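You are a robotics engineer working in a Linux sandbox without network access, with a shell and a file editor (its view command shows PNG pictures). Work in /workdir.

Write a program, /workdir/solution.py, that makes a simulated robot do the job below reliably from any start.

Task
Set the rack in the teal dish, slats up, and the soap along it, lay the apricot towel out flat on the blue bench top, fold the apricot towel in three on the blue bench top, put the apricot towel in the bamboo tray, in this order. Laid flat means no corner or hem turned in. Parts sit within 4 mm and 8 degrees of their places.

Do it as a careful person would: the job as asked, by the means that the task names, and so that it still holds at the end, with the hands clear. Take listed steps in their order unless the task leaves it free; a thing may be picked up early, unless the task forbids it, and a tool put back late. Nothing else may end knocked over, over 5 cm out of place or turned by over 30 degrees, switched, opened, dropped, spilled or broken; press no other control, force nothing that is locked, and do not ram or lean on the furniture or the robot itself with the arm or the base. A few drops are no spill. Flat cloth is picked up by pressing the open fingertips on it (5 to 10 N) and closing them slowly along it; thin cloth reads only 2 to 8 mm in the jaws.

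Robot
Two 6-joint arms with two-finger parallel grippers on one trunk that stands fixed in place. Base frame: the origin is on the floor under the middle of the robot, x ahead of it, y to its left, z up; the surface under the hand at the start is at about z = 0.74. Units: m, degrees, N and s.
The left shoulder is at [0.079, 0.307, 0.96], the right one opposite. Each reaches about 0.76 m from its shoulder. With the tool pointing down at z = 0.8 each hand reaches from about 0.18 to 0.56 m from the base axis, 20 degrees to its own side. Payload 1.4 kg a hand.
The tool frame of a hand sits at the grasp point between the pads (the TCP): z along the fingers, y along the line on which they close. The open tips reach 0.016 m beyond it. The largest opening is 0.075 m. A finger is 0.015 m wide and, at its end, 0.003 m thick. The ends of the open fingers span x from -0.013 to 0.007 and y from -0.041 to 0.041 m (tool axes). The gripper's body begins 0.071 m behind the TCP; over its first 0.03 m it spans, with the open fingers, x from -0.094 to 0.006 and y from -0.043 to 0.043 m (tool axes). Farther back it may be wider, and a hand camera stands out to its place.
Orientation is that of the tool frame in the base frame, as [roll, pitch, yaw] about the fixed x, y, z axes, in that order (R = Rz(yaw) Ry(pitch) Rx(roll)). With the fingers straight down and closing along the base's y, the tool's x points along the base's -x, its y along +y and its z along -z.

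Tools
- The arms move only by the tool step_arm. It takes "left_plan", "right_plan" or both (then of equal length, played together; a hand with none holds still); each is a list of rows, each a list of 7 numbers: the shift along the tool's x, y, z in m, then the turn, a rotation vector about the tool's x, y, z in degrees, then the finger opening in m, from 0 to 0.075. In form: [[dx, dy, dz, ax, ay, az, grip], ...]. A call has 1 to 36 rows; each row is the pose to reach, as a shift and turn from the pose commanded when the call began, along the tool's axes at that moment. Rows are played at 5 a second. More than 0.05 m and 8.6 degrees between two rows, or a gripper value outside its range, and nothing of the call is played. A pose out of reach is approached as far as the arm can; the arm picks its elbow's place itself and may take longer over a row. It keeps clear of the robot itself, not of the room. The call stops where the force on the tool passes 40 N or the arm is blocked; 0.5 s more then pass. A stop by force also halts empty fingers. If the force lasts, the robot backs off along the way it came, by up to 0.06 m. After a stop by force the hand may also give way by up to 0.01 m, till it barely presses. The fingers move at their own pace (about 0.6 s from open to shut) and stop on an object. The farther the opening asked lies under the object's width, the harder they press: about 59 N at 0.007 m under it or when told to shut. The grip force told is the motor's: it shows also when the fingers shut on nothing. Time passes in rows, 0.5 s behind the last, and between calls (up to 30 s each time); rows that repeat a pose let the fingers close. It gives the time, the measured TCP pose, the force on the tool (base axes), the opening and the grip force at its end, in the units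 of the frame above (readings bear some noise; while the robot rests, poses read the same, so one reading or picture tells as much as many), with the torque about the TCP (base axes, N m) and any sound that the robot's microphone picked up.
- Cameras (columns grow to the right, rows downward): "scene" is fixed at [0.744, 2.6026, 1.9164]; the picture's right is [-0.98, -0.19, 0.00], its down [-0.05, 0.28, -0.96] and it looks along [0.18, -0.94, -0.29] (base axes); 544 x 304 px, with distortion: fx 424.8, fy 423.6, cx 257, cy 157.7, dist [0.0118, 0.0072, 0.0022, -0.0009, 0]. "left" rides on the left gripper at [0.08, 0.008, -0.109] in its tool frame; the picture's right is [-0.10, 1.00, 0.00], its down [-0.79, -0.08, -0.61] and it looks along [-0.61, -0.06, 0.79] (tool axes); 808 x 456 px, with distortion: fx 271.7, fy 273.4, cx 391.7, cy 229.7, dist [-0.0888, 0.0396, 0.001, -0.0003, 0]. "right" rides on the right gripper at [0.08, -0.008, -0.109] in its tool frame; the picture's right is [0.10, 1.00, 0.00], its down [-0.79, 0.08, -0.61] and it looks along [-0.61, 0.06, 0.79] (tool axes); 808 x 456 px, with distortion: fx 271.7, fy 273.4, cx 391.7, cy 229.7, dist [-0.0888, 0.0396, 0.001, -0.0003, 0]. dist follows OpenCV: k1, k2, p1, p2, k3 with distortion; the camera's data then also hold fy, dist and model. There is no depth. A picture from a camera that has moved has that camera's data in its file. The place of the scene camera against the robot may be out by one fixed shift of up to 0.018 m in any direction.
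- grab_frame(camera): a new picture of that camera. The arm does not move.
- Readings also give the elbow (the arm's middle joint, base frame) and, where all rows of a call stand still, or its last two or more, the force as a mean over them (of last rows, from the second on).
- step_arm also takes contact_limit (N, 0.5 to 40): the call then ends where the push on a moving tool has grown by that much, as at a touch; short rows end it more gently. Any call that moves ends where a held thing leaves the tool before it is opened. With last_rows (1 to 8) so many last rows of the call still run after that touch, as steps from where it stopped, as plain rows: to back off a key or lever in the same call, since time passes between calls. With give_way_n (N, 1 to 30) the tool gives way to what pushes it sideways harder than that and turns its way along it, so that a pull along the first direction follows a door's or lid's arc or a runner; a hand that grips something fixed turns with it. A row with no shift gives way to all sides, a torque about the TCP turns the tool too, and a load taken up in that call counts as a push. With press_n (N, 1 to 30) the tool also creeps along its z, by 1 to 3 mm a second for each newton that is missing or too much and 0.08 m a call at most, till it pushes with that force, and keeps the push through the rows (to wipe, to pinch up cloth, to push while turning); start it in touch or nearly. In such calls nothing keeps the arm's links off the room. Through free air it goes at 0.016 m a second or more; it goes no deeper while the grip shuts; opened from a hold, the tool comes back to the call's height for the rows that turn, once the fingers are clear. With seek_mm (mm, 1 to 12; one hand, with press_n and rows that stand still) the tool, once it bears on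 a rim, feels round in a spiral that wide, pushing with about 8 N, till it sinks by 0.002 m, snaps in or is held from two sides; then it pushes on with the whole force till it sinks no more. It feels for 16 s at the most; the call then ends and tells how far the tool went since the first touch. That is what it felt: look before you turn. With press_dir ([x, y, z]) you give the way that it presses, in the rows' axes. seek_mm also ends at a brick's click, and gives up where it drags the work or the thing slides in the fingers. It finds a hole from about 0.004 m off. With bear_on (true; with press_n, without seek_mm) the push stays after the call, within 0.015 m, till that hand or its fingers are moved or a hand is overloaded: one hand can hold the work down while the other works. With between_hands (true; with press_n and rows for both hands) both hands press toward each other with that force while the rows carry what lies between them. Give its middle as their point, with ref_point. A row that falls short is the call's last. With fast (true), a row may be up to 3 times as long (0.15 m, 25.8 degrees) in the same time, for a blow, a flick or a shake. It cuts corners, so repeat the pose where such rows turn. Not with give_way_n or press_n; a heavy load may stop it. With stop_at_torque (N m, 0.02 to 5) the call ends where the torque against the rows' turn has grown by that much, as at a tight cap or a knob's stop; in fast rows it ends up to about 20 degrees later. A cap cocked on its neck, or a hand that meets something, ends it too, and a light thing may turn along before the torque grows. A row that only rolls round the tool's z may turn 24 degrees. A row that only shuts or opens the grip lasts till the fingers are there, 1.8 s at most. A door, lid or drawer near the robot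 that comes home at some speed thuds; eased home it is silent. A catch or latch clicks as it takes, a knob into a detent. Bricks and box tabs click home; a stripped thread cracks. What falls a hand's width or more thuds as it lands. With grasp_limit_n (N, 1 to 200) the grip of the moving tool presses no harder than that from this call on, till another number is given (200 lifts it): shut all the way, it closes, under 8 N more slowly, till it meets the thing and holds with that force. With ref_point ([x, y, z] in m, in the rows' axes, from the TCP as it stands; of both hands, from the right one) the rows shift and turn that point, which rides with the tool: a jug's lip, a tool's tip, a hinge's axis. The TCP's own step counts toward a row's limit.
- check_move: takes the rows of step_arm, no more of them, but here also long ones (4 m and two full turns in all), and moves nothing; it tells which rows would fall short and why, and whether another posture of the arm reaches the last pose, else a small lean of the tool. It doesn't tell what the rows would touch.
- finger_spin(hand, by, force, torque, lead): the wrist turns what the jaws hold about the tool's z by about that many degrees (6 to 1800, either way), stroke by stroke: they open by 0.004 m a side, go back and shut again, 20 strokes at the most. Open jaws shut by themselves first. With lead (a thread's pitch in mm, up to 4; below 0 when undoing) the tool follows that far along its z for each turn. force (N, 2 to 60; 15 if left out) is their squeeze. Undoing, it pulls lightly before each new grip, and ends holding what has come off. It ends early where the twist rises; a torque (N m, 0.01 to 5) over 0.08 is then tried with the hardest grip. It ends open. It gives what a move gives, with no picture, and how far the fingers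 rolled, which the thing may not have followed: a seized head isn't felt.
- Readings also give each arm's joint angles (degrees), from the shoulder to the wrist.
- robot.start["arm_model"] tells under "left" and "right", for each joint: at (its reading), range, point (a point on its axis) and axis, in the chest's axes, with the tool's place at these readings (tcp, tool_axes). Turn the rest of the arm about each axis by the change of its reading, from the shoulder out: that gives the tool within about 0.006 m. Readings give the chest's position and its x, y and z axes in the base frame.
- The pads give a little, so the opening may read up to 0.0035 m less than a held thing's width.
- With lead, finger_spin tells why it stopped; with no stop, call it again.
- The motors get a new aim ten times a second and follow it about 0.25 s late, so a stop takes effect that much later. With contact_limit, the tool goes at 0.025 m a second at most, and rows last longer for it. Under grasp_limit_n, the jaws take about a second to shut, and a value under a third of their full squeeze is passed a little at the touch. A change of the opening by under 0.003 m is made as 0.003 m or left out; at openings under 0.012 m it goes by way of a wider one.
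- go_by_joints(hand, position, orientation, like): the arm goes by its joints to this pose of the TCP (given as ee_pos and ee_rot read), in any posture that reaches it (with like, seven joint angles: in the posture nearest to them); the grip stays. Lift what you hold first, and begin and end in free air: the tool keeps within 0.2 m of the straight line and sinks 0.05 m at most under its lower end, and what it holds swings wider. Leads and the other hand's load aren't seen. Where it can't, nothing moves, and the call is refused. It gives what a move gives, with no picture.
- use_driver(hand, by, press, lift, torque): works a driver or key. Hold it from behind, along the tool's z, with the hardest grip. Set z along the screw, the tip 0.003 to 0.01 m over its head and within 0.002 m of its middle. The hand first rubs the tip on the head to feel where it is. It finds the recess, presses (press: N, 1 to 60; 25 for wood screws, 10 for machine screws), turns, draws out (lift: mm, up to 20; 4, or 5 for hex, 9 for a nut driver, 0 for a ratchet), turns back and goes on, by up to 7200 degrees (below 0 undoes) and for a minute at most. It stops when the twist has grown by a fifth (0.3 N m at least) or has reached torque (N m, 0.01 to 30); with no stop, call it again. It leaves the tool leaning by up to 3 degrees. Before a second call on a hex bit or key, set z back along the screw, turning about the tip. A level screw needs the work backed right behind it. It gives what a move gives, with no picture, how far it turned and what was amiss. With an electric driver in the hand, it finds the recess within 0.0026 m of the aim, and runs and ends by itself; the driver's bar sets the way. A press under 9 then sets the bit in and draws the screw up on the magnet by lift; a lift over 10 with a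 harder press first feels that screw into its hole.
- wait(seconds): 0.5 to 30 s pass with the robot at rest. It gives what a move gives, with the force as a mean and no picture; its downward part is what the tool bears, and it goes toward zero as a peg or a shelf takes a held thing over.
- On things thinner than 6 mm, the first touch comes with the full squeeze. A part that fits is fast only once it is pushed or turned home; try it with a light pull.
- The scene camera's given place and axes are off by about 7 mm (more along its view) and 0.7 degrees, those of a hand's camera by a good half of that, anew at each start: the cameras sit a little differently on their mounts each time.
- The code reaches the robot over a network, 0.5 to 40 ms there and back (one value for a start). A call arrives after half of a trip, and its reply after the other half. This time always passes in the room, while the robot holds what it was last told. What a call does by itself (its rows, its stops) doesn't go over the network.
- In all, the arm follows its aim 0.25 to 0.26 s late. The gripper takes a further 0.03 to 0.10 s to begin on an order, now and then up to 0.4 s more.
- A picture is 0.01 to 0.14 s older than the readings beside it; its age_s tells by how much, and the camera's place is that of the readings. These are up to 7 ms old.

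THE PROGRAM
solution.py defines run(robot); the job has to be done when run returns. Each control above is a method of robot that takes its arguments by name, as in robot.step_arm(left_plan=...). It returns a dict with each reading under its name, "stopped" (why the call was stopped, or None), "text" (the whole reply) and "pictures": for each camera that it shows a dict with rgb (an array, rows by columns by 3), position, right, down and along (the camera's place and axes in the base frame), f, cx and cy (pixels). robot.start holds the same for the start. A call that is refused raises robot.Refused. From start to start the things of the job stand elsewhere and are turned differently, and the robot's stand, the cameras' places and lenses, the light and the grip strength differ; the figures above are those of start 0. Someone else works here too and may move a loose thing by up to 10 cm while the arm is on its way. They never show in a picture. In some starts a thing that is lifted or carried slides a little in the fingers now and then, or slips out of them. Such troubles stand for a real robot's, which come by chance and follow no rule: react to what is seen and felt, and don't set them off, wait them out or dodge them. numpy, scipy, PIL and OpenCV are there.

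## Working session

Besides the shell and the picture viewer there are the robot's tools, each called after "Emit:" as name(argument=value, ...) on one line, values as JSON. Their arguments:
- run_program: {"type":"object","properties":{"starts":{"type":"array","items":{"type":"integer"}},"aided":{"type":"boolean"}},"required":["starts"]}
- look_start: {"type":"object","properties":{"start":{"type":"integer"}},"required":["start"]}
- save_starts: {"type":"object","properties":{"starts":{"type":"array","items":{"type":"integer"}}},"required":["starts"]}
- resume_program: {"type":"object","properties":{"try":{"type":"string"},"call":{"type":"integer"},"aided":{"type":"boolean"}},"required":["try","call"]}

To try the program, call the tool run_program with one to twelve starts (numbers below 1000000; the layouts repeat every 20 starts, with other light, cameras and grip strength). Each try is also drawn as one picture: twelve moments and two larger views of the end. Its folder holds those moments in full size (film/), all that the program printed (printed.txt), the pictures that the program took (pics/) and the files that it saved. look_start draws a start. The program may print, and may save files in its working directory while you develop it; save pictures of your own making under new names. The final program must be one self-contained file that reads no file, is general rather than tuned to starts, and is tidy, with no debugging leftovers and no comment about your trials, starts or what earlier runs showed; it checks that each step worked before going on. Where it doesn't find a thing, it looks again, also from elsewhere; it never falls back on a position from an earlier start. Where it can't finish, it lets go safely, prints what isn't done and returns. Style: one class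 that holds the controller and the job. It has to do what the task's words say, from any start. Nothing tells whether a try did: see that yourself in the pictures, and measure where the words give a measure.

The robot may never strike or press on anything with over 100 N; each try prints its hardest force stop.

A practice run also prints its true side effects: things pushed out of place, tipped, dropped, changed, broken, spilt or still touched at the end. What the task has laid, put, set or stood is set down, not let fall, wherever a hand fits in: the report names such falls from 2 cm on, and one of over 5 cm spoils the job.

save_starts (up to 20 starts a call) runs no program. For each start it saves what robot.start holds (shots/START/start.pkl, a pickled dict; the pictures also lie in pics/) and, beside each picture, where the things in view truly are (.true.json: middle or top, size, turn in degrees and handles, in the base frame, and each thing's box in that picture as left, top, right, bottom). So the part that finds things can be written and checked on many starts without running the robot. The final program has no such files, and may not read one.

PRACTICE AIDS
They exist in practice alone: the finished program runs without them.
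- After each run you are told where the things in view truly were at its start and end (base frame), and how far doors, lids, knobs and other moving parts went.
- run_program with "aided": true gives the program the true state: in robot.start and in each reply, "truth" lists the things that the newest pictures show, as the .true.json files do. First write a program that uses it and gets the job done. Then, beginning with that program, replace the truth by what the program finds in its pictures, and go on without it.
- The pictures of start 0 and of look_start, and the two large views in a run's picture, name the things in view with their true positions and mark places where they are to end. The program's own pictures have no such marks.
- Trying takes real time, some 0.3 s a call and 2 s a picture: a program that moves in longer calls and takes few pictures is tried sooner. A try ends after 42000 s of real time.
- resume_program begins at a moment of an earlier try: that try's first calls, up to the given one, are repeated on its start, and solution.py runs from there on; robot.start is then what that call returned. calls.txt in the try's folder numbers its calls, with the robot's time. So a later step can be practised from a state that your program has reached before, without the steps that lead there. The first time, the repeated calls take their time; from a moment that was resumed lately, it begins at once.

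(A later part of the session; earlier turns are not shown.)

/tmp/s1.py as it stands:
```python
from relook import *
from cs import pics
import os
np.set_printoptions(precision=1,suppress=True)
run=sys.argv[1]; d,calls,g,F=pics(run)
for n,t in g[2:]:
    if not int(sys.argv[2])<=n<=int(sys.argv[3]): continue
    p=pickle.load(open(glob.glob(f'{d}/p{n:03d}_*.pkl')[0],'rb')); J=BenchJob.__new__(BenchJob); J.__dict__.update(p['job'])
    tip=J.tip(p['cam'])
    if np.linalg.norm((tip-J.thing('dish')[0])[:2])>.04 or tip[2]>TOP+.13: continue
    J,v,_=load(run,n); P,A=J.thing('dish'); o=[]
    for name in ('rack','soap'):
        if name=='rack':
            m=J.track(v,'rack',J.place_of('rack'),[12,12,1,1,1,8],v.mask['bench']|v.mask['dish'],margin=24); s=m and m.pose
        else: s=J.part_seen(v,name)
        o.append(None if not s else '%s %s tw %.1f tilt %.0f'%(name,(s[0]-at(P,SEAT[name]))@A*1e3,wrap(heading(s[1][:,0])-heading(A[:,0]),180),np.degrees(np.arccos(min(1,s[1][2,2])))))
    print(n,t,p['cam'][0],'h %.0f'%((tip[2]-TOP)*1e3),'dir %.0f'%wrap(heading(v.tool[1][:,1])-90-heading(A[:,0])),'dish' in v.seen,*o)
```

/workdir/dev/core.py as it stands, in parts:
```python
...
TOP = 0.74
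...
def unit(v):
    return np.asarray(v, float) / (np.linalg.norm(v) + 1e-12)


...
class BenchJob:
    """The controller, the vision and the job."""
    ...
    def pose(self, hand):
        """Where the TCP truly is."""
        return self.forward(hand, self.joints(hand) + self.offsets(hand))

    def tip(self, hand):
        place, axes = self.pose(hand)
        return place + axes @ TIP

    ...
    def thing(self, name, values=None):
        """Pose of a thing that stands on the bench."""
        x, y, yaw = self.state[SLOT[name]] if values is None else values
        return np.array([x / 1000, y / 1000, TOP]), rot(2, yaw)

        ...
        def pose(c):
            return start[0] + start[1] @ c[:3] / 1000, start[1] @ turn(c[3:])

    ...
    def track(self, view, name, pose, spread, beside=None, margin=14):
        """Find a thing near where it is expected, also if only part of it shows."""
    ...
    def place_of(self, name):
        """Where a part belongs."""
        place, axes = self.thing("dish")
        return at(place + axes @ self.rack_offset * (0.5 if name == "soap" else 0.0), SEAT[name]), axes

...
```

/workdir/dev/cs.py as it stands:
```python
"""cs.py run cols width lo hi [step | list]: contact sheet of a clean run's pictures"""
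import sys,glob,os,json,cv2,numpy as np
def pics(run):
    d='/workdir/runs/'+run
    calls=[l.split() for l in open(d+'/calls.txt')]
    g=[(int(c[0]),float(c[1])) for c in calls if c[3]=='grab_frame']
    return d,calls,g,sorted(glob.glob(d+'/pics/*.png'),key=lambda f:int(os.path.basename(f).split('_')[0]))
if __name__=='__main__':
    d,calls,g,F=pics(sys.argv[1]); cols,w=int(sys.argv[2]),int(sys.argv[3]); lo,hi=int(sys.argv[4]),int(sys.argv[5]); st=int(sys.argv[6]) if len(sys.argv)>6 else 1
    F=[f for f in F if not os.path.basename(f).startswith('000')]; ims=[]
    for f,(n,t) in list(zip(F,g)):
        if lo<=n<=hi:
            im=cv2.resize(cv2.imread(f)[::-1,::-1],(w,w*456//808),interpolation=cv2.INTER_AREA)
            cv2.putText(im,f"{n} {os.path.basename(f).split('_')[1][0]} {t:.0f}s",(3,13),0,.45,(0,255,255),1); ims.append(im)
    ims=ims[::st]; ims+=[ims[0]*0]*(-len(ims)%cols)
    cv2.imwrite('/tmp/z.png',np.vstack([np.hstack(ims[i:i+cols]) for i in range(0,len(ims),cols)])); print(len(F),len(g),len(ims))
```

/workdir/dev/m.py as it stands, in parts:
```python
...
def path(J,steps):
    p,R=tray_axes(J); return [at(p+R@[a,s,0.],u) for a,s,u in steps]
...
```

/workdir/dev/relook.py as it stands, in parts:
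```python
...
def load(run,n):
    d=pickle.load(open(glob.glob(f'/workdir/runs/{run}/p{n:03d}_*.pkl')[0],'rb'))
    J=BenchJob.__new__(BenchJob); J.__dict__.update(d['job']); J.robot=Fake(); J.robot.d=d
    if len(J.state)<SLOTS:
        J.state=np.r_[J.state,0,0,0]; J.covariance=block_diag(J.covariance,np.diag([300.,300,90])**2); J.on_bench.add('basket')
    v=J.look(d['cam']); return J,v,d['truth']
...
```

View /tmp/tray52.png

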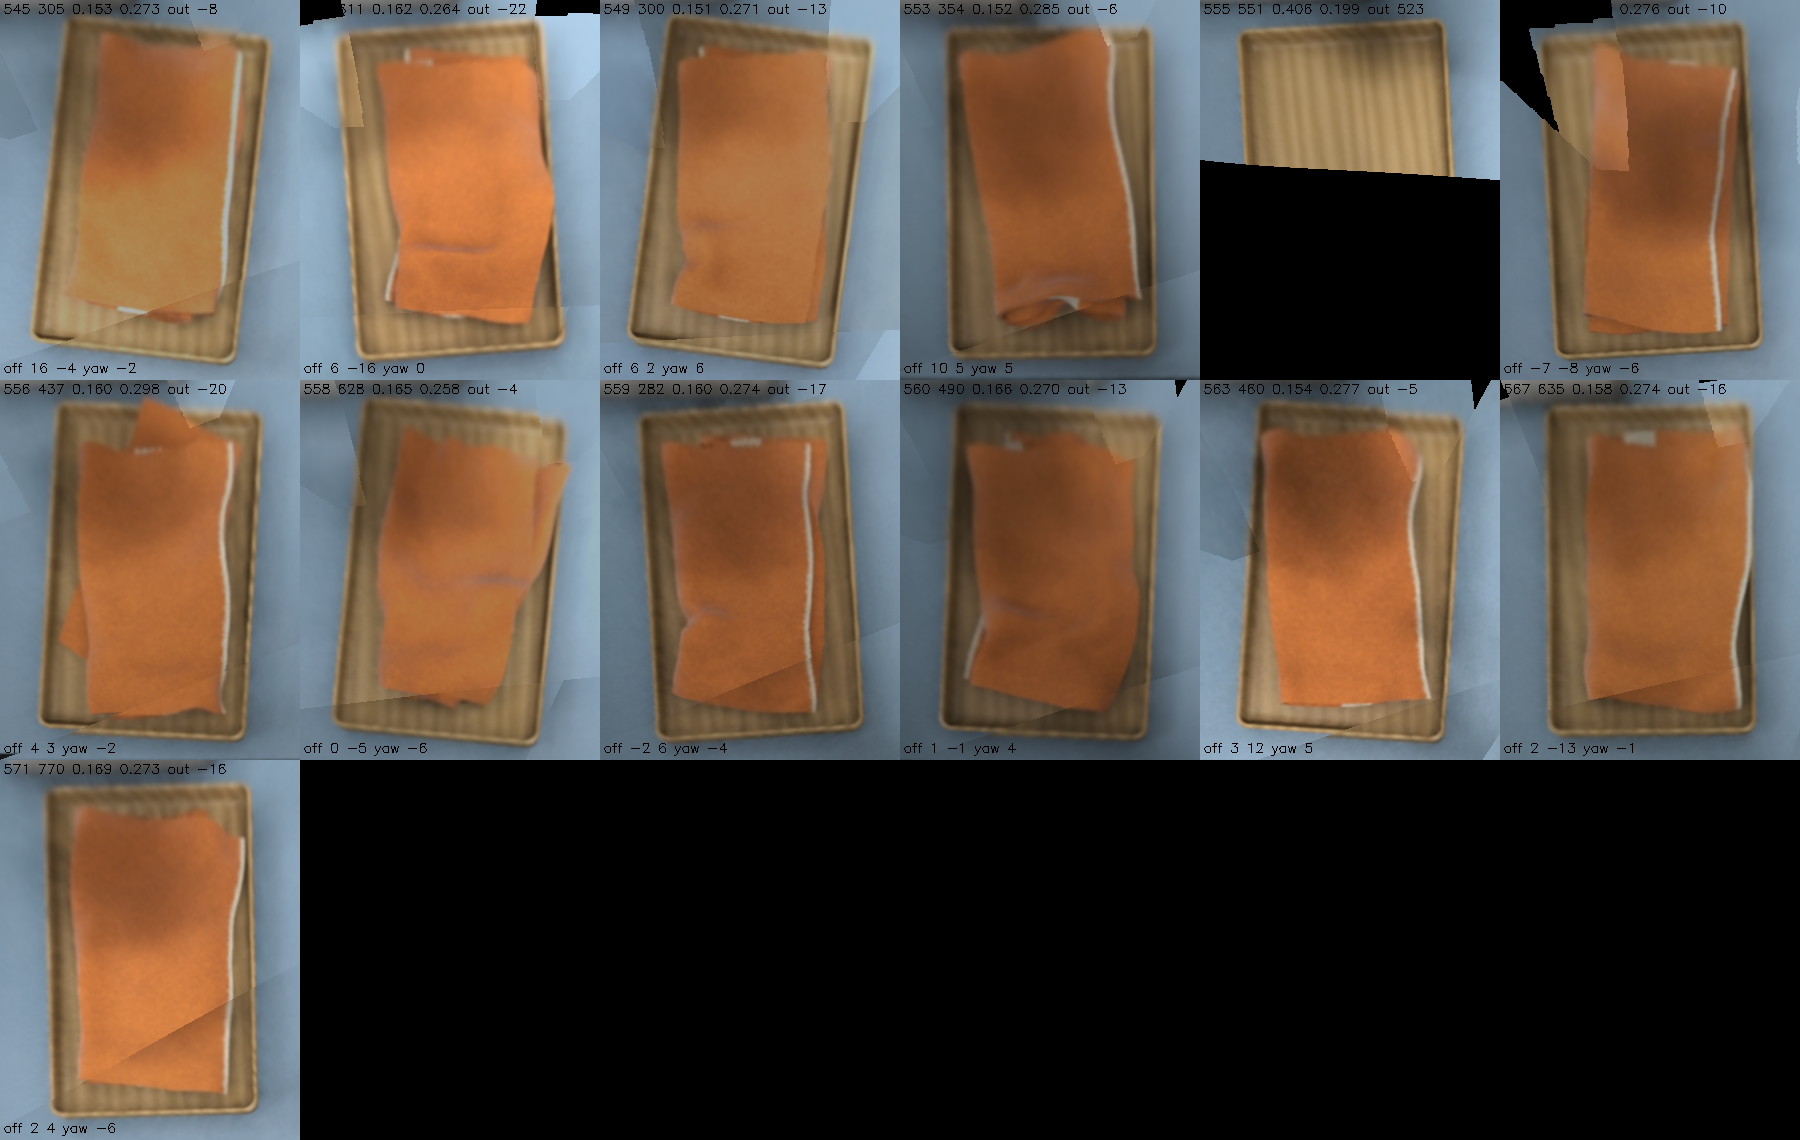

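View /tmp/z0.png

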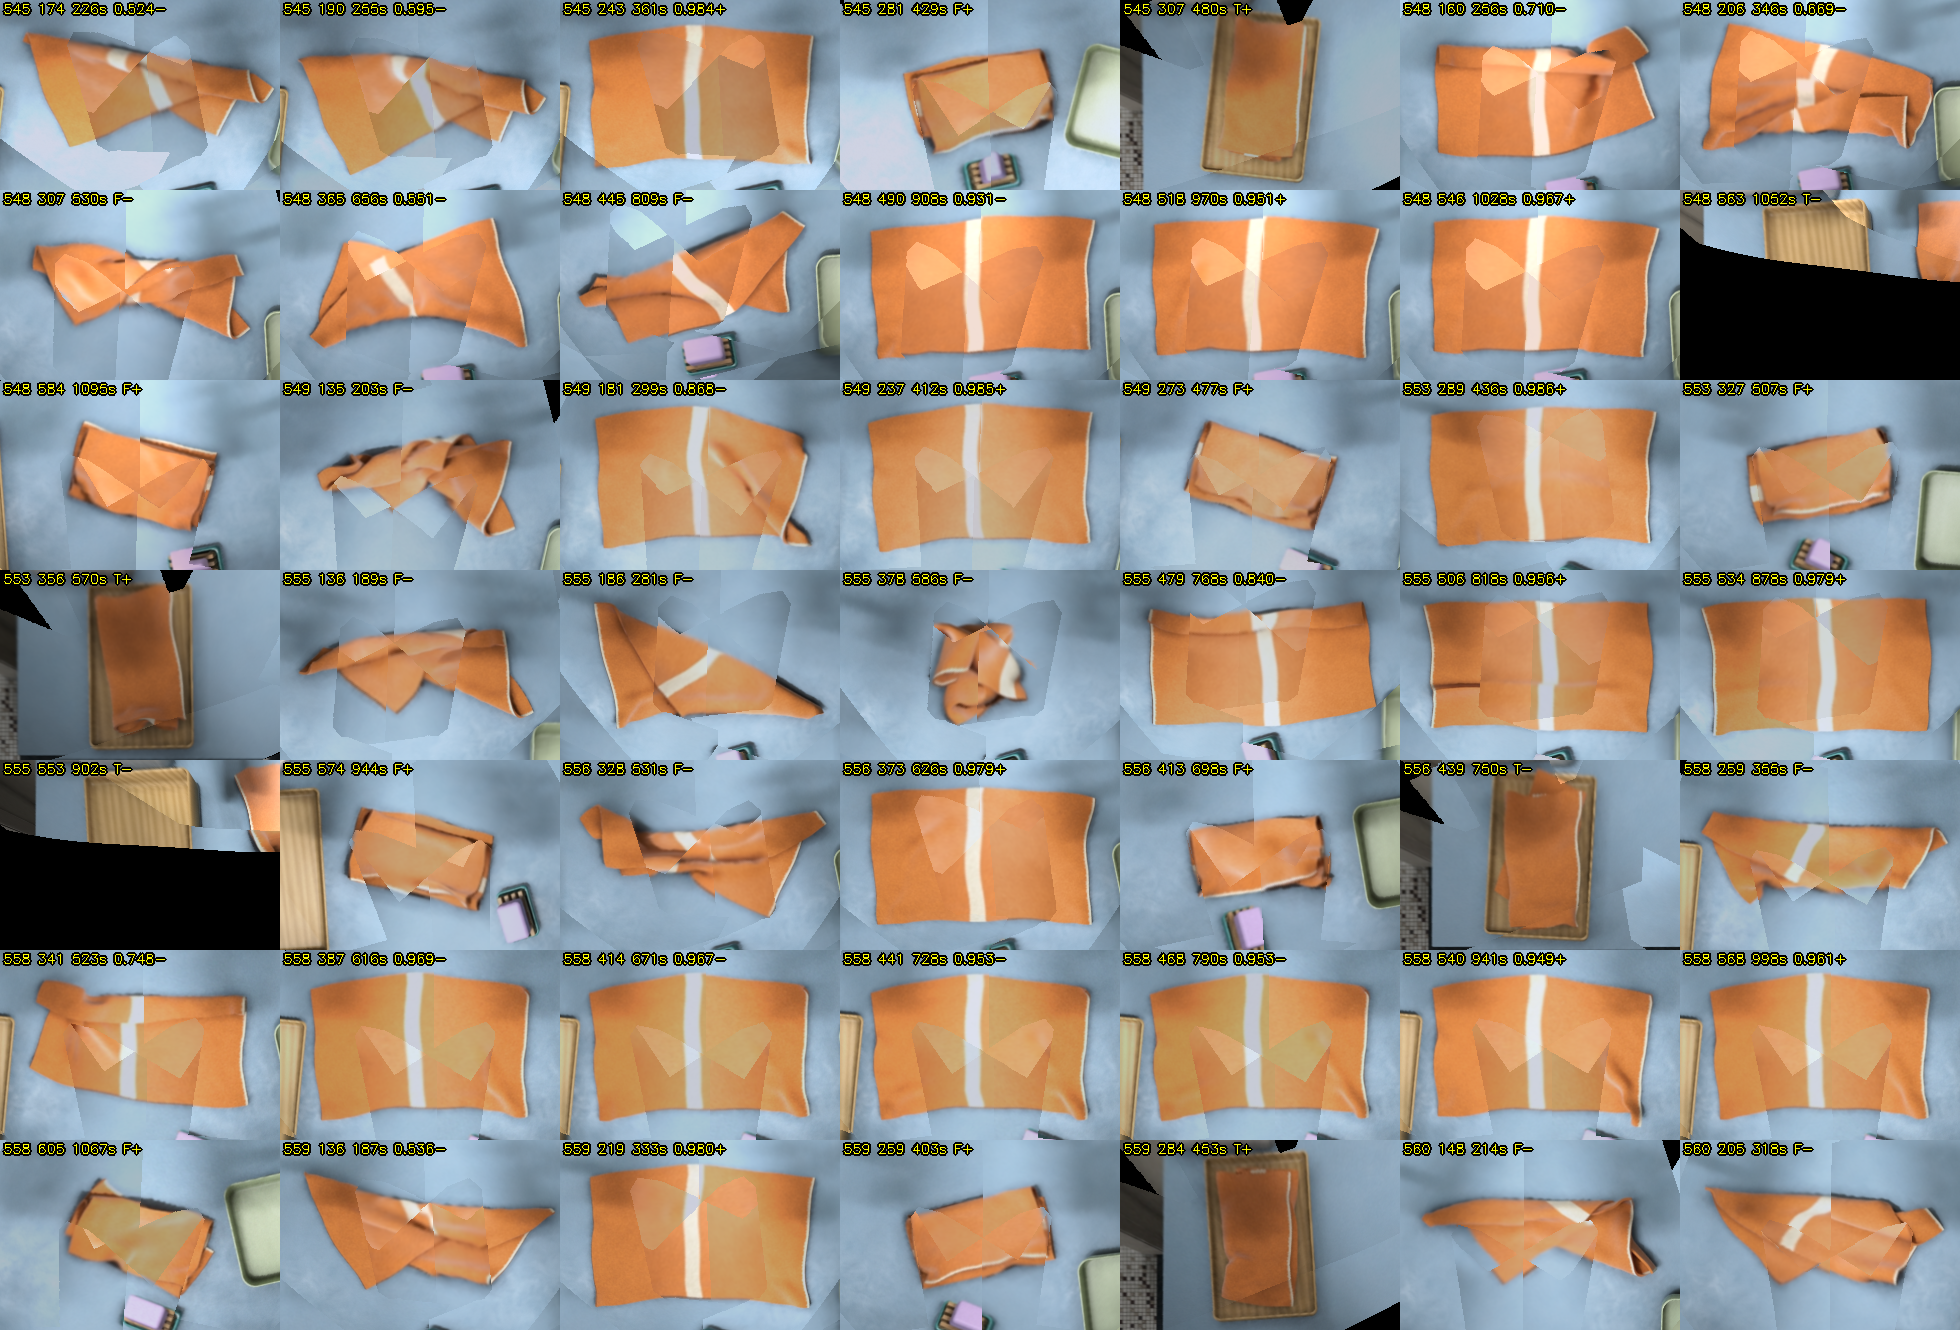

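View /tmp/z1.png

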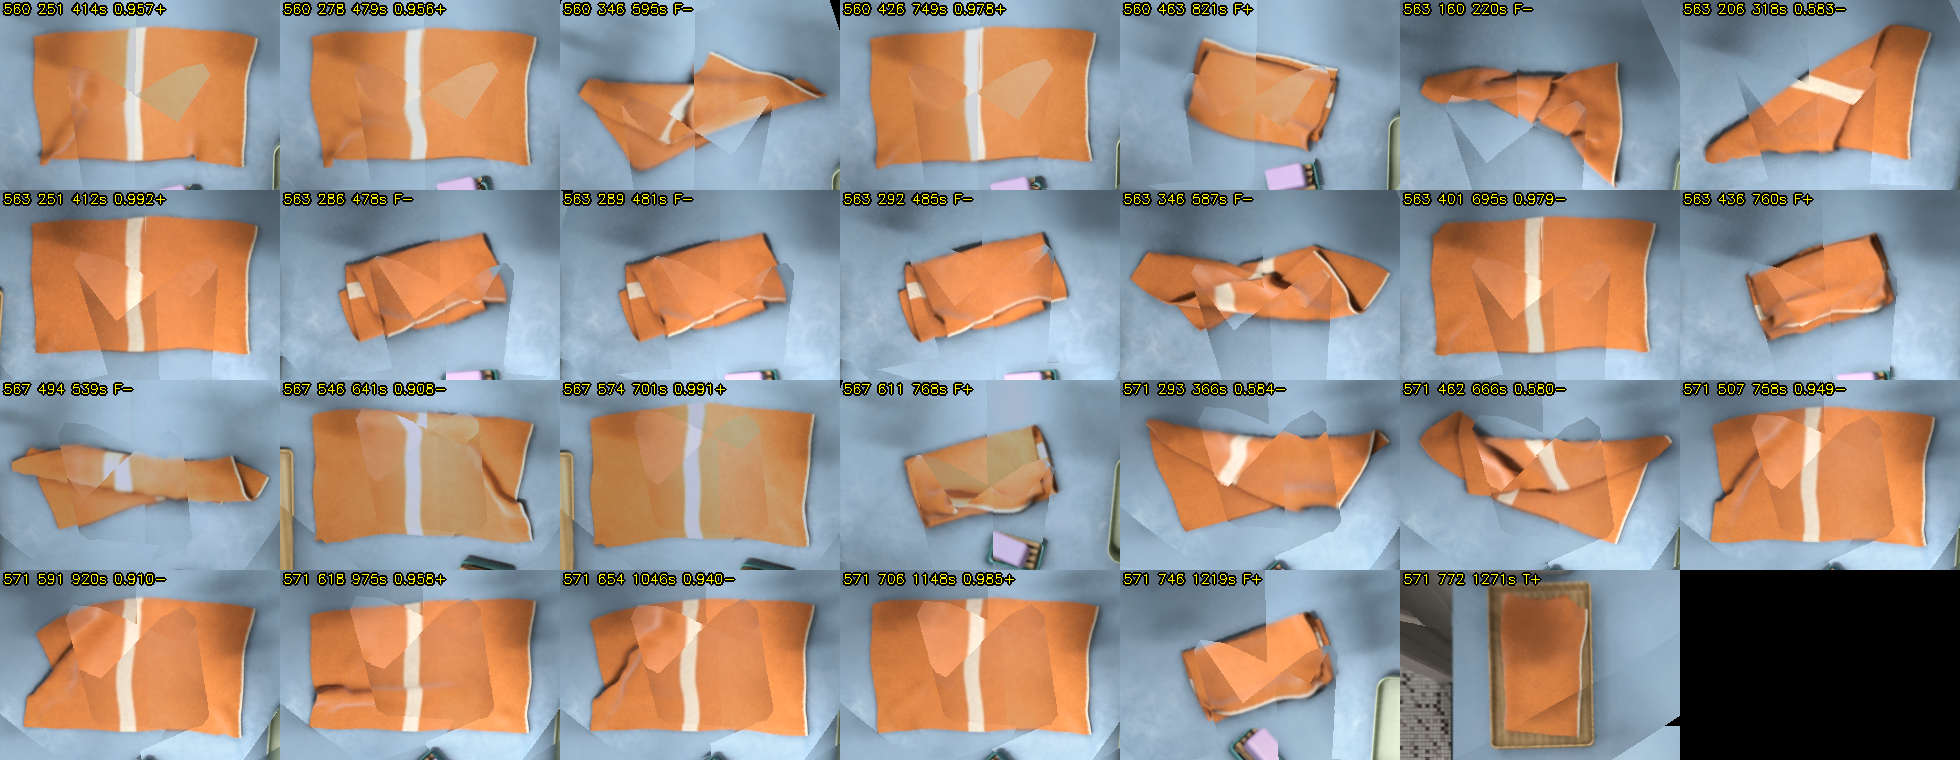

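```bash
cd /workdir/dev; export PYTHONPATH=$PYTHONPATH:.:/tmp; python3 /tmp/s1.py 052_start567 20 720 | cut -c1-150; python3 cs.py 052_start567 10 192 20 440
```

```text
25 25.8 r h 58 dir 180 True None None
28 27.8 r h 38 dir 180 True None None
38 34.6 r h 23 dir -180 True rack [-2.2 -0.1  1.6] tw -0.8 tilt 2 None
41 38.0 r h 59 dir -179 True rack [-1.1 -1.2  0.3] tw 0.0 tilt 0 soap [-168.8   18.3  -26. ] tw 40.4 tilt 2
57 57.9 l h 54 dir -0 True rack [-2.1 -1.  -0.3] tw 0.7 tilt 0 soap [-8.7 -2.3  7.3] tw 0.1 tilt 9
60 59.4 l h 60 dir 0 True rack [-2.3 -1.2 -0.2] tw 0.5 tilt 0 soap [ 2.6 -0.5 12.8] tw 0.1 tilt 1
67 64.0 l h 46 dir 0 True rack [-1.6 -1.3 -0.2] tw 0.4 tilt 0 soap [0.2 1.1 0.1] tw -0.3 tilt 0
72 67.1 l h 47 dir -0 True rack [-1.5 -1.4 -0.1] tw 0.0 tilt 0 soap [ 1.3 -0.3  0.2] tw -0.2 tilt 0
75 70.5 l h 93 dir -0 True rack [-3.4 -1.1  0.2] tw 0.5 tilt 0 soap [ 0.6 -0.3  0.1] tw -0.2 tilt 0
80 78.7 r h 79 dir -180 True rack [ 0.4 -1.1  0. ] tw -0.1 tilt 0 soap [1.4 0.1 0.2] tw -1.0 tilt 0
137 131.5 r h 63 dir 180 True rack [ 0.6 -0.4 -0.1] tw -0.4 tilt 0 soap [-138.5  -34.3  -28.8] tw 82.5 tilt 8
149 143.0 r h 44 dir -179 True rack [-8.5 -5.3  0.2] tw 0.3 tilt 0 None
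154 146.1 r h 28 dir 180 True rack [-2.1 -1.1  1.2] tw -0.6 tilt 0 soap [-75.  -19.3   6.5] tw -0.0 tilt 24
159 149.2 r h 28 dir -180 True rack [-1.6  1.6  2.3] tw 0.1 tilt 0 soap [-77.6 -18.9   4.6] tw -0.3 tilt 24
164 152.2 r h 26 dir -180 True rack [-0.7  0.7  0.6] tw 0.1 tilt 0 soap [-118.9  -21.1    1.4] tw 0.6 tilt 24
167 155.6 r h 68 dir -180 True rack [-0.2  0.5  0.2] tw -0.5 tilt 0 soap [-132.1  -33.1  -26.2] tw 80.4 tilt 1
186 177.9 l h 54 dir 1 True rack [-2.4  0.3  0.3] tw -0.7 tilt 0 soap [-10.4   1.3  10.2] tw 2.2 tilt 12
188 178.8 l h 49 dir 0 True rack [-2.5  0.4  0.2] tw -0.4 tilt 0 soap [ 0.4  0.2 11.4] tw 0.6 tilt 1
194 182.8 l h 38 dir 1 True rack [-2.3  0.6  0.3] tw -0.2 tilt 0 soap [ 1.7 -0.9  0.1] tw 0.2 tilt 0
196 183.7 l h 39 dir 0 True rack [-2.   0.7  0.5] tw 0.1 tilt 0 soap [ 1.7 -1.   0.1] tw 0.1 tilt 0
199 186.9 l h 82 dir 1 True rack [-3.5  0.9  0.5] tw 0.2 tilt 0 soap [ 1.5 -0.6  0.1] tw 0.4 tilt 0
204 195.1 r h 80 dir -179 True rack [-0.9  0.8 -0.1] tw -1.0 tilt 0 soap [ 3.  -0.5 -0.1] tw -0.4 tilt 0
275 265.7 r h 62 dir -179 True rack [-0.8 -0.4 -0.5] tw -0.4 tilt 1 soap [-144.7  -77.7  -36.2] tw 78.0 tilt 110
287 277.5 r h 43 dir -180 True rack [-8.5 -5.4  0.2] tw -0.9 tilt 0 None
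295 282.8 r h 26 dir -180 True rack [-0.5  0.   2.3] tw 0.1 tilt 1 None
300 286.1 r h 26 dir -180 True rack [-0.5 -0.3  2.1] tw -0.0 tilt 0 None
303 289.3 r h 70 dir -179 True rack [-1.4 -0.6 -0.6] tw -0.9 tilt 1 soap [-142.4  -77.7  -35. ] tw 80.9 tilt 111
315 306.8 l h 52 dir 0 True rack [-2.6 -0.7  0.2] tw -0.7 tilt 0 soap [-3.6  0.7 14.1] tw 1.0 tilt 1
318 308.4 l h 46 dir -0 True rack [-2.2 -0.7  0.3] tw -0.8 tilt 0 soap [-0.  -0.7  7.6] tw -0.0 tilt 0
325 313.1 l h 38 dir 0 True rack [-2.1 -0.2  0.1] tw 0.2 tilt 0 soap [0.5 0.2 0.2] tw 0.7 tilt 0
328 316.5 l h 88 dir 0 True rack [-3.6 -0.6  0.2] tw -0.5 tilt 0 soap [-2.   0.3  0.1] tw -0.1 tilt 0
333 324.6 r h 82 dir 180 True rack [-1.2 -0.4  0. ] tw -1.4 tilt 0 soap [-0.3  0.5  0.1] tw -0.4 tilt 0
366 359.1 r h 64 dir -180 True rack [-1.7 -1.  -0.9] tw -0.7 tilt 1 soap [-155.2  -78.5  -44.3] tw 43.4 tilt 101
375 372.0 r h 84 dir -180 True rack [-2.1 -1.6 -0.4] tw -1.1 tilt 1 soap [-139.4  -78.2  -33.7] tw 79.2 tilt 116
378 374.1 r h 63 dir 179 True rack [-1.7 -1.7 -0.6] tw -0.9 tilt 0 soap [-153.   -76.3  -42.1] tw 45.4 tilt 102
387 388.3 r h 37 dir 180 True None None
390 389.9 r h 39 dir 179 True rack [-5.3 -4.6  0.3] tw -0.6 tilt 0 None
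398 395.2 r h 24 dir 179 True rack [0.6 1.3 1. ] tw 0.0 tilt 1 None
403 398.3 r h 25 dir 179 True rack [1.  0.3 1.4] tw 0.1 tilt 0 None
405 399.1 r h 24 dir 179 True rack [0.9 0.3 1.1] tw 0.1 tilt 0 None
408 402.5 r h 67 dir 179 True rack [ 1.1  1.1 -0.3] tw -0.5 tilt 1 soap [-141.2  -81.4  -35.9] tw 78.0 tilt 111
422 419.4 r h 66 dir 179 True rack [ 2.6  0.8 -0.3] tw -0.1 tilt 0 soap [ 1.   0.3 18.7] tw -1.2 tilt 1
424 420.2 r h 57 dir 180 True rack [ 2.6  0.6 -0.3] tw -0.2 tilt 0 soap [ 0.5  2.2 10.4] tw -0.2 tilt 1
432 425.5 r h 45 dir -180 True rack [ 2.6  0.7 -0.1] tw -0.2 tilt 0 soap [ 0.9 -1.3 -0.1] tw -0.4 tilt 0
437 428.6 r h 47 dir -180 True rack [ 2.6  1.1 -0.1] tw -0.5 tilt 0 soap [-2.9 -1.2  0.1] tw -0.2 tilt 0
440 431.9 r h 97 dir 180 True rack [2.5 1.3 0.1] tw -0.8 tilt 0 soap [ 1.2 -0.1 -0. ] tw -0.7 tilt 0
580 707.5 r h 94 dir 180 True rack [ 1.   1.4 -0. ] tw -1.1 tilt 0 soap [ 1.1 -0.2  0.1] tw -0.9 tilt 0
641 825.7 r h 92 dir -180 True rack [1.2 1.7 0.2] tw -1.4 tilt 0 soap [-1.2 -6.2  0. ] tw -8.2 tilt 0
643 826.8 r h 105 dir -180 True rack [1.2 1.8 0. ] tw -1.5 tilt 0 soap [-1.2 -6.1  0. ] tw -8.2 tilt 0
645 827.8 r h 86 dir -180 True rack [1.3 1.5 0.2] tw -1.0 tilt 0 soap [-1.1 -6.1  0. ] tw -8.3 tilt 0
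648 830.8 r h 75 dir 172 True rack [ 0.8  1.1 -0. ] tw -0.7 tilt 0 soap [-0.8 -6.4 -0.1] tw -7.7 tilt 0
658 841.0 r h 50 dir -180 True rack [1.5 1.8 0.3] tw -1.7 tilt 0 None
668 847.8 r h 42 dir 180 True rack [1.3 0.9 0.2] tw -0.3 tilt 0 soap [-1.3  0.5  0. ] tw -1.7 tilt 0
671 851.2 r h 82 dir 180 True rack [1.5 1.5 0.3] tw -1.0 tilt 0 soap [-1.3  0.6  0. ] tw -1.8 tilt 0
673 852.2 r h 82 dir 178 True rack [1.1 2.  0.2] tw -2.0 tilt 0 soap [-1.5  0.4  0. ] tw -1.4 tilt 0
688 868.4 r h 96 dir -180 True rack [1.3 1.5 0.3] tw -0.7 tilt 0 soap [ 0.1  5.5 -0. ] tw -1.4 tilt 0
690 869.5 r h 80 dir 179 True rack [1.5 1.7 0.3] tw -0.8 tilt 0 soap [0.2 5.4 0. ] tw -1.1 tilt 0
701 879.5 r h 51 dir -180 True rack [2.2 2.  0.2] tw -1.1 tilt 0 None
712 887.4 r h 42 dir 180 True rack [2.1 2.8 0.1] tw -2.2 tilt 0 soap [ 0.6 -0.4  0.1] tw -0.3 tilt 0
715 890.8 r h 91 dir 180 True rack [1.5 2.2 0.2] tw -1.3 tilt 0 soap [ 0.7 -0.   0. ] tw -0.7 tilt 0
168 168 90
```

View /tmp/z.png

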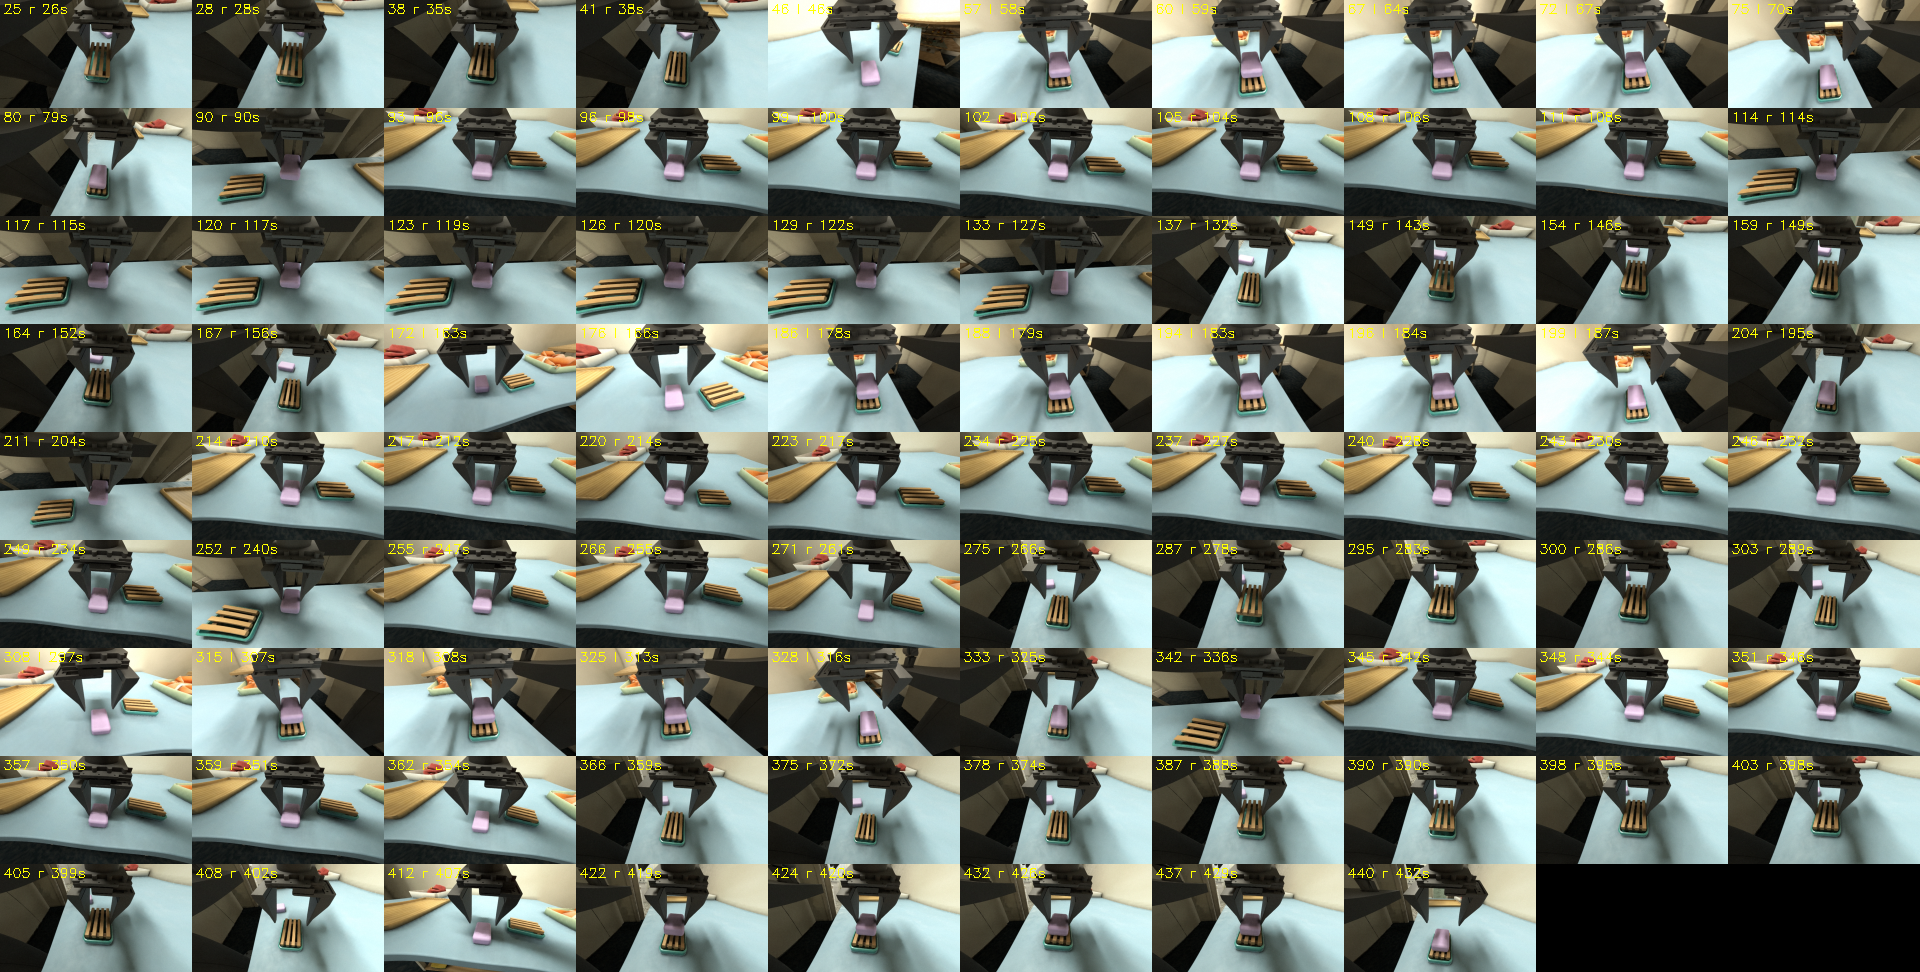

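```bash
cd /workdir; sed -n 790,842p solution.py; sed -n 866,999p solution.py
```

```text
    # ------------------------------------------------------------------ rack and soap

    def place_of(self, name):
        """Where a part belongs."""
        place, axes = self.thing("dish")
        return at(place + axes @ self.rack_offset * (0.5 if name == "soap" else 0.0), SEAT[name]), axes

    @staticmethod
    def grasp_pose(pose, flip, tilt, above=0.0):
        """TCP pose for taking a part by its long sides."""
        axes = pose[1] @ facing(flip, tilt)
        return pose[0] + GRASP_HEIGHT * pose[1][:, 2] + [0, 0, above] - axes @ TIP, axes

    @staticmethod
    def righted(pose, like, steepest=0.0):
        """A part's pose with no lean to its side, and at most that slope lengthwise; it points the same way as like."""
        along = pose[1][:, 0] * np.copysign(1, pose[1][:, 0] @ like[1][:, 0])
        pitch = -np.degrees(np.arcsin(np.clip(along[2], -steepest, steepest)))
        axes = rot(2, heading(along)) @ rot(1, pitch if abs(pitch) > 6 else 0.0)
        return pose[0] + 0.012 * (pose[1][:, 2] - axes[:, 2]), axes

    def plan_carry(self, source, target):
        """The hand, the flips at both ends and the tilt that best reach both poses, or None."""
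        options = []
        for hand in HANDS:
            for tilt in (0, 8, -8, 16, 24, 32):
                ends = [max((min(self.slack(hand, *self.grasp_pose(pose, flip, tilt, above)) for above in (0.0, 0.06)), flip)
                            for flip in (0, 180)) for pose in (source, target)]
                room = min(ends[0][0], ends[1][0])
                if room > 3:
                    options.append((min(room, 18) - 0.3 * abs(tilt) - 20 * (hand == self.missed_with), hand, ends[0][1], ends[1][1], tilt))
        return max(options)[1:] if options else None

    def distance(self, name, points):
        """How far points lie outside a thing, seen from above."""
        place, axes = self.thing(name)
        beyond = np.abs((points - place) @ axes)[..., :2] - np.array(SIZE[name][:2]) / 2
        return np.linalg.norm(np.maximum(beyond, 0), axis=-1) + np.minimum(beyond.max(-1), 0)

    def room_for_part(self, spot, source):
        """Whether a part that comes from source can be set down at a spot."""
        others = [name for name in self.on_bench if name in STANDING or np.linalg.norm(self.thing(name)[0] - source) > 0.01]
        return self.distance("bench", spot) < -0.06 and all(self.distance(name, spot) > 0.07 for name in others)

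    def halfway(self, source, target):
        """A free spot on the bench from which a part can be carried on, where no single carry does it."""
        near = self.thing("bench")[0][0] - SIZE["bench"][0] / 2
        spots = [(at((x, y), 0.0), rot(2, yaw)) for x in np.arange(near + 0.07, 0.62, 0.03)
                 for y in self.thing("bench")[0][1] + np.arange(-0.2, 0.16, 0.03) for yaw in (0, 45, 90, 135)]
        for spot in sorted(spots, key=lambda spot: np.linalg.norm(spot[0] - [0.4, 0.0, TOP])):
            if self.room_for_part(spot[0], source[0]) and self.plan_carry(source, spot) and self.plan_carry(spot, target):
                return spot
        raise RuntimeError("a part is out of reach")
        """Take a part up. Gives the hand that tried, and the part's pose in its tool frame or None."""
        opening, source = SIZE[name][1] + 0.016, self.righted(source, source)
        for _ in range(6):
            plan = self.plan_carry(source, target) or self.plan_carry(source, self.halfway(source, target))
            hand, flip, _, tilt = plan
            hover = self.grasp_pose(source, flip, tilt, 0.035)
            self.park([OTHER[hand]])
            if self.stride(self.pose(hand), hover, 0.02, 12) > 1:
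                self.rise([hand], 0.08)
                self.move(hand, hover[0] + [0, 0, 0.04], hover[1], opening)
            self.move(hand, *hover, opening, pace=0.025, hold=1)
            seen = self.part_seen(self.look(hand), name)
            if seen is None:
                return hand, None
            expected, source = source, self.righted(seen, source, 0.7)
            if not self.plan_carry(source, source):
                source = self.righted(seen, source)
            if self.stride(expected, source, 0.008, 9) < 1:
                break
        else:
            return hand, None
        gap, roll = self.distance("dish", source[0]), abs(seen[1][2, 1])
        if (roll < 0.3 or gap < 0.003) and self.close_on(hand, name, source, flip, tilt, 0.003 + 0.012 * roll):
            (place, axes), half = self.pose(hand), 0.012 * source[1][:, 2]
            inside = axes.T @ (source[0] + half - place) * [1, 0, 1] - axes.T @ half
            self.on_bench.discard(name)
            self.move(hand, place + [0, 0, TOP + CARRY_HEIGHT - source[0][2] + 0.04 * abs(source[1][2, 0])], axes)
            return hand, (inside, facing(flip, tilt).T)
        self.set_grip([hand], OPEN, 3)
        self.rise([hand], 0.08)
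        if gap > 0.003 and (roll > 0.3 or gap < 0.04 or np.hypot(*source[0][:2]) < 0.26):
            self.slide_clear(hand, name, seen)
        return hand, None

    def close_on(self, hand, name, source, flip, tilt, within):
        """Go down round a part and shut the jaws, if the hand gets that near to its grasp; tells whether it has the part."""
        grasp = self.grasp_pose(source, flip, tilt)
        self.settle(hand, *self.grasp_pose(source, flip, tilt, 0.016), 0.002, 3)
        if np.linalg.norm((self.pose(hand)[0] - grasp[0])[:2]) < 0.006 and not self.move(hand, *grasp, pace=0.006, contact_limit=8):
            self.settle(hand, *grasp, 0.0008, 4)
        if np.linalg.norm((self.pose(hand)[0] - grasp[0]) * [0.6, 0.6, 1]) > within:
            return False
        self.set_grip([hand], 0.0, 6, grasp_limit_n=25)
        return self.holds(hand, name)

    def slide_clear(self, hand, name, pose):
        """Slide a part that the gripper can't get round clear of the trunk and other things, with the fingertips pressed on it.

        One that stands on its edge is drawn crosswise, so that it comes to lie flat.
        """
        points, along = SHAPE[name] @ pose[1].T + pose[0], heading(pose[1][:, 0])
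        top = np.r_[points.mean(0)[:2], points[:, 2].max()]

        def worth(way):
            end = top + 0.05 * rot(2, way)[:, 0]
            gaps = [self.distance(other, end) for other in (self.on_bench & self.found) - {name}]
            return min(0.06, np.hypot(*end[:2]) - 0.21, -self.distance("bench", end), *gaps) + 0.02 * abs(np.sin(np.radians(way - along)))

        shift = 0.05 * rot(2, max(range(0, 360, 15), key=worth))[:, 0]
        easy = self.pinch_pose(hand, top, along) if np.hypot(*top[:2]) > 0.26 else None
        axes = easy[1] if easy else facing(0.0, -5)
        self.follow({hand: [(top + [0, 0, up] - axes @ TIP, axes, 0.025) for up in (0.04, 0.006)]}, pace=0.02)
        for slide in (0.0, 1.0):
            self.press(hand, [0.025] * 9, 4, slide * shift)
        self.move(hand, self.pose(hand)[0] + [0, 0, 0.07], opening=OPEN)

    def holds(self, hand, name):
        return -0.007 < self.width(hand) - SIZE[name][1] < 0.006

    def held_pose(self, view, name, held):
        """A held part's pose in the tool frame, corrected by the picture."""
        place, axes = view.tool
        beside = view.mask["bench"] | view.mask["dish"] | (view.mask["wood"] & (name == "soap"))
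        match = self.track(view, name, (place + axes @ held[0], axes @ held[1]), [10, 2, 3, 1.5, 6, 2], beside, margin=30)
        return held if match is None else (axes.T @ (match.pose[0] - place), axes.T @ match.pose[1])

    def carry_pose(self, hand, held, target, above):
        """TCP pose that has the held part level, that high over the target."""
        poses = []
        for flip in (0, 180):
            axes = target[1] @ rot(2, flip) @ held[1].T
            poses.append((target[0] + [0, 0, above] - axes @ held[0], axes))
        return max(poses, key=lambda pose: self.slack(hand, *pose))

    def put(self, hand, name, held, spot=None):
        """Carry the held part to its place, or to a spot on the bench, and set it down."""
        clear = 0.018 if name == "rack" else 0.01
        above, trims, checks = clear, 0, 0
        for _ in range(14):
            target = spot or self.place_of(name)
            far = np.linalg.norm((self.tip(hand) - target[0])[:2]) > 0.018
            if far:
                above = clear
            goal = self.carry_pose(hand, held, target, TOP + CARRY_HEIGHT - target[0][2] if far else above)
            if self.slack(hand, *goal) < 0 and not spot:
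                spot = self.halfway_in_hand(hand, held)
                continue
            if far:
                self.rise([hand], CARRY_HEIGHT + GRASP_HEIGHT)
                self.move(hand, *goal, pace=0.025, hold=1)
            else:
                self.settle(hand, *goal, *((0.0015, 2) if above == clear else (0.0008, 4)))
            if not self.holds(hand, name):
                break
            view = self.look(hand)
            held = self.held_pose(view, name, held)
            if not spot and "dish" not in view.seen and checks < 2:
                self.rise([hand], 0.1 + 0.03 * checks)
                self.look(hand)
                above, checks = clear, checks + 1
                continue
            target = spot or self.place_of(name)
            off = self.carry_pose(hand, held, target, above)[0] - self.pose(hand)[0]
            if far or np.linalg.norm(off) > (0.004 if above == clear else 0.006):
                above = clear
            elif above == clear:
                place, axes = self.carry_pose(hand, held, target, 0.0)
                low = np.clip(0.0 if spot else TOP + RIM_CLEAR - (place + axes @ TIP)[2], 0.0015, 0.008)
                self.settle(hand, *self.carry_pose(hand, held, target, clear - 0.003), 0.001, 4)
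                self.settle(hand, *self.carry_pose(hand, held, target, max(low, 0.005)), 0.0012, 2)
                if self.pose(hand)[0][2] < place[2] + low + 0.0075:
                    above = low
            elif np.hypot(*off[:2]) < 0.0012 + 0.0003 * trims:
                break
            else:
                trims += 1
        else:
            self.lower_part(hand)
        self.release_part(hand, name)

    def release_part(self, hand, name):
        """Open the hand and draw it up; where the dish's wall keeps it from opening, a little higher."""
        for _ in range(4):
            self.set_grip([hand], SIZE[name][1] + 0.01, 3)
```

```bash
cd /workdir/dev; export PYTHONPATH=$PYTHONPATH:.:/tmp; cat > /tmp/s2.py <<'E'
from relook import *
import os
from multiprocessing import Pool
def go(d):
    run=os.path.basename(d); o=[]
    for f in sorted(glob.glob(d+'/p[0-9]*_[lr]*t.pkl')):
        p=pickle.load(open(f,'rb')); n=int(os.path.basename(f)[1:4])
        if 'job' not in p or not p['truth']: continue
        J=BenchJob.__new__(BenchJob); J.__dict__.update(p['job']); tip=J.tip(p['cam']); T=p['truth']
        if np.linalg.norm((tip-J.thing('dish')[0])[:2])>.04 or tip[2]>TOP+.13: continue
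        D,K,S=[np.array(T[k]['centre']) for k in ('teal soap dish','slatted soap rack','lavender guest soap')]
        if np.linalg.norm((S-D)[:2])>.01 or abs(S[2]-.778)>.002 or J.grip[p['cam']]<.06: continue
        J,v,_=load(run,n); m=J.track(v,'rack',J.place_of('rack'),[12,12,1,1,1,8],v.mask['bench']|v.mask['dish'],margin=24)
        if m is None or 'dish' not in v.seen: continue
        e=(m.pose[0]-J.thing('dish')[0])-(K-D); to=unit((v.place-m.pose[0])*[1,1,0])
        o.append((tip[2]-TOP,e@to*1e3,e@np.cross([0,0,1],to)*1e3,m.flaw,int(run[-3:])))
    return o
R=np.array(sum(Pool(2).map(go,sorted(glob.glob('/workdir/runs/044_*'))),[]))
print(len(R),'toward',R[:,1].mean().round(2),R[:,1].std().round(2),R[:,1].min().round(1),R[:,1].max().round(1),'across',R[:,2].mean().round(2),R[:,2].std().round(2))
for s in np.unique(R[:,4]): print(int(s),[(round(h*1e3),round(a,1)) for h,a in R[R[:,4]==s][:,:2].tolist()])
E
python3 /tmp/s2.py
```

```text
51 toward 0.57 0.59 -0.4 2.0 across 0.11 0.66
500 [(89, -0.1), (86, -0.1), (90, -0.4)]
501 [(87, 0.9), (91, 1.2), (89, 1.0)]
502 [(94, 0.4), (91, 0.5), (92, 0.4)]
503 [(82, 0.6), (89, -0.4), (86, -0.2)]
504 [(85, 0.4), (92, 0.3), (91, 0.2)]
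505 [(86, 0.9), (92, 0.6), (88, 0.7)]
506 [(84, 0.5), (93, 0.4), (91, 0.2)]
507 [(87, 0.3), (87, 0.7)]
508 [(91, 0.0), (76, -0.0), (91, 0.1), (79, -0.1), (95, -0.1), (73, -0.0), (85, -0.0), (85, 0.1), (89, 0.0)]
511 [(83, 0.2), (88, 0.2), (92, 0.2)]
512 [(84, 1.2), (83, 1.4), (82, 2.0), (80, 1.5), (86, 1.5), (81, 0.8), (92, 1.0), (88, 1.3), (80, 1.3), (82, 1.1), (77, 1.6), (77, 1.4), (84, 1.9)]
517 [(87, 0.6), (92, 0.4), (90, 0.5)]
```

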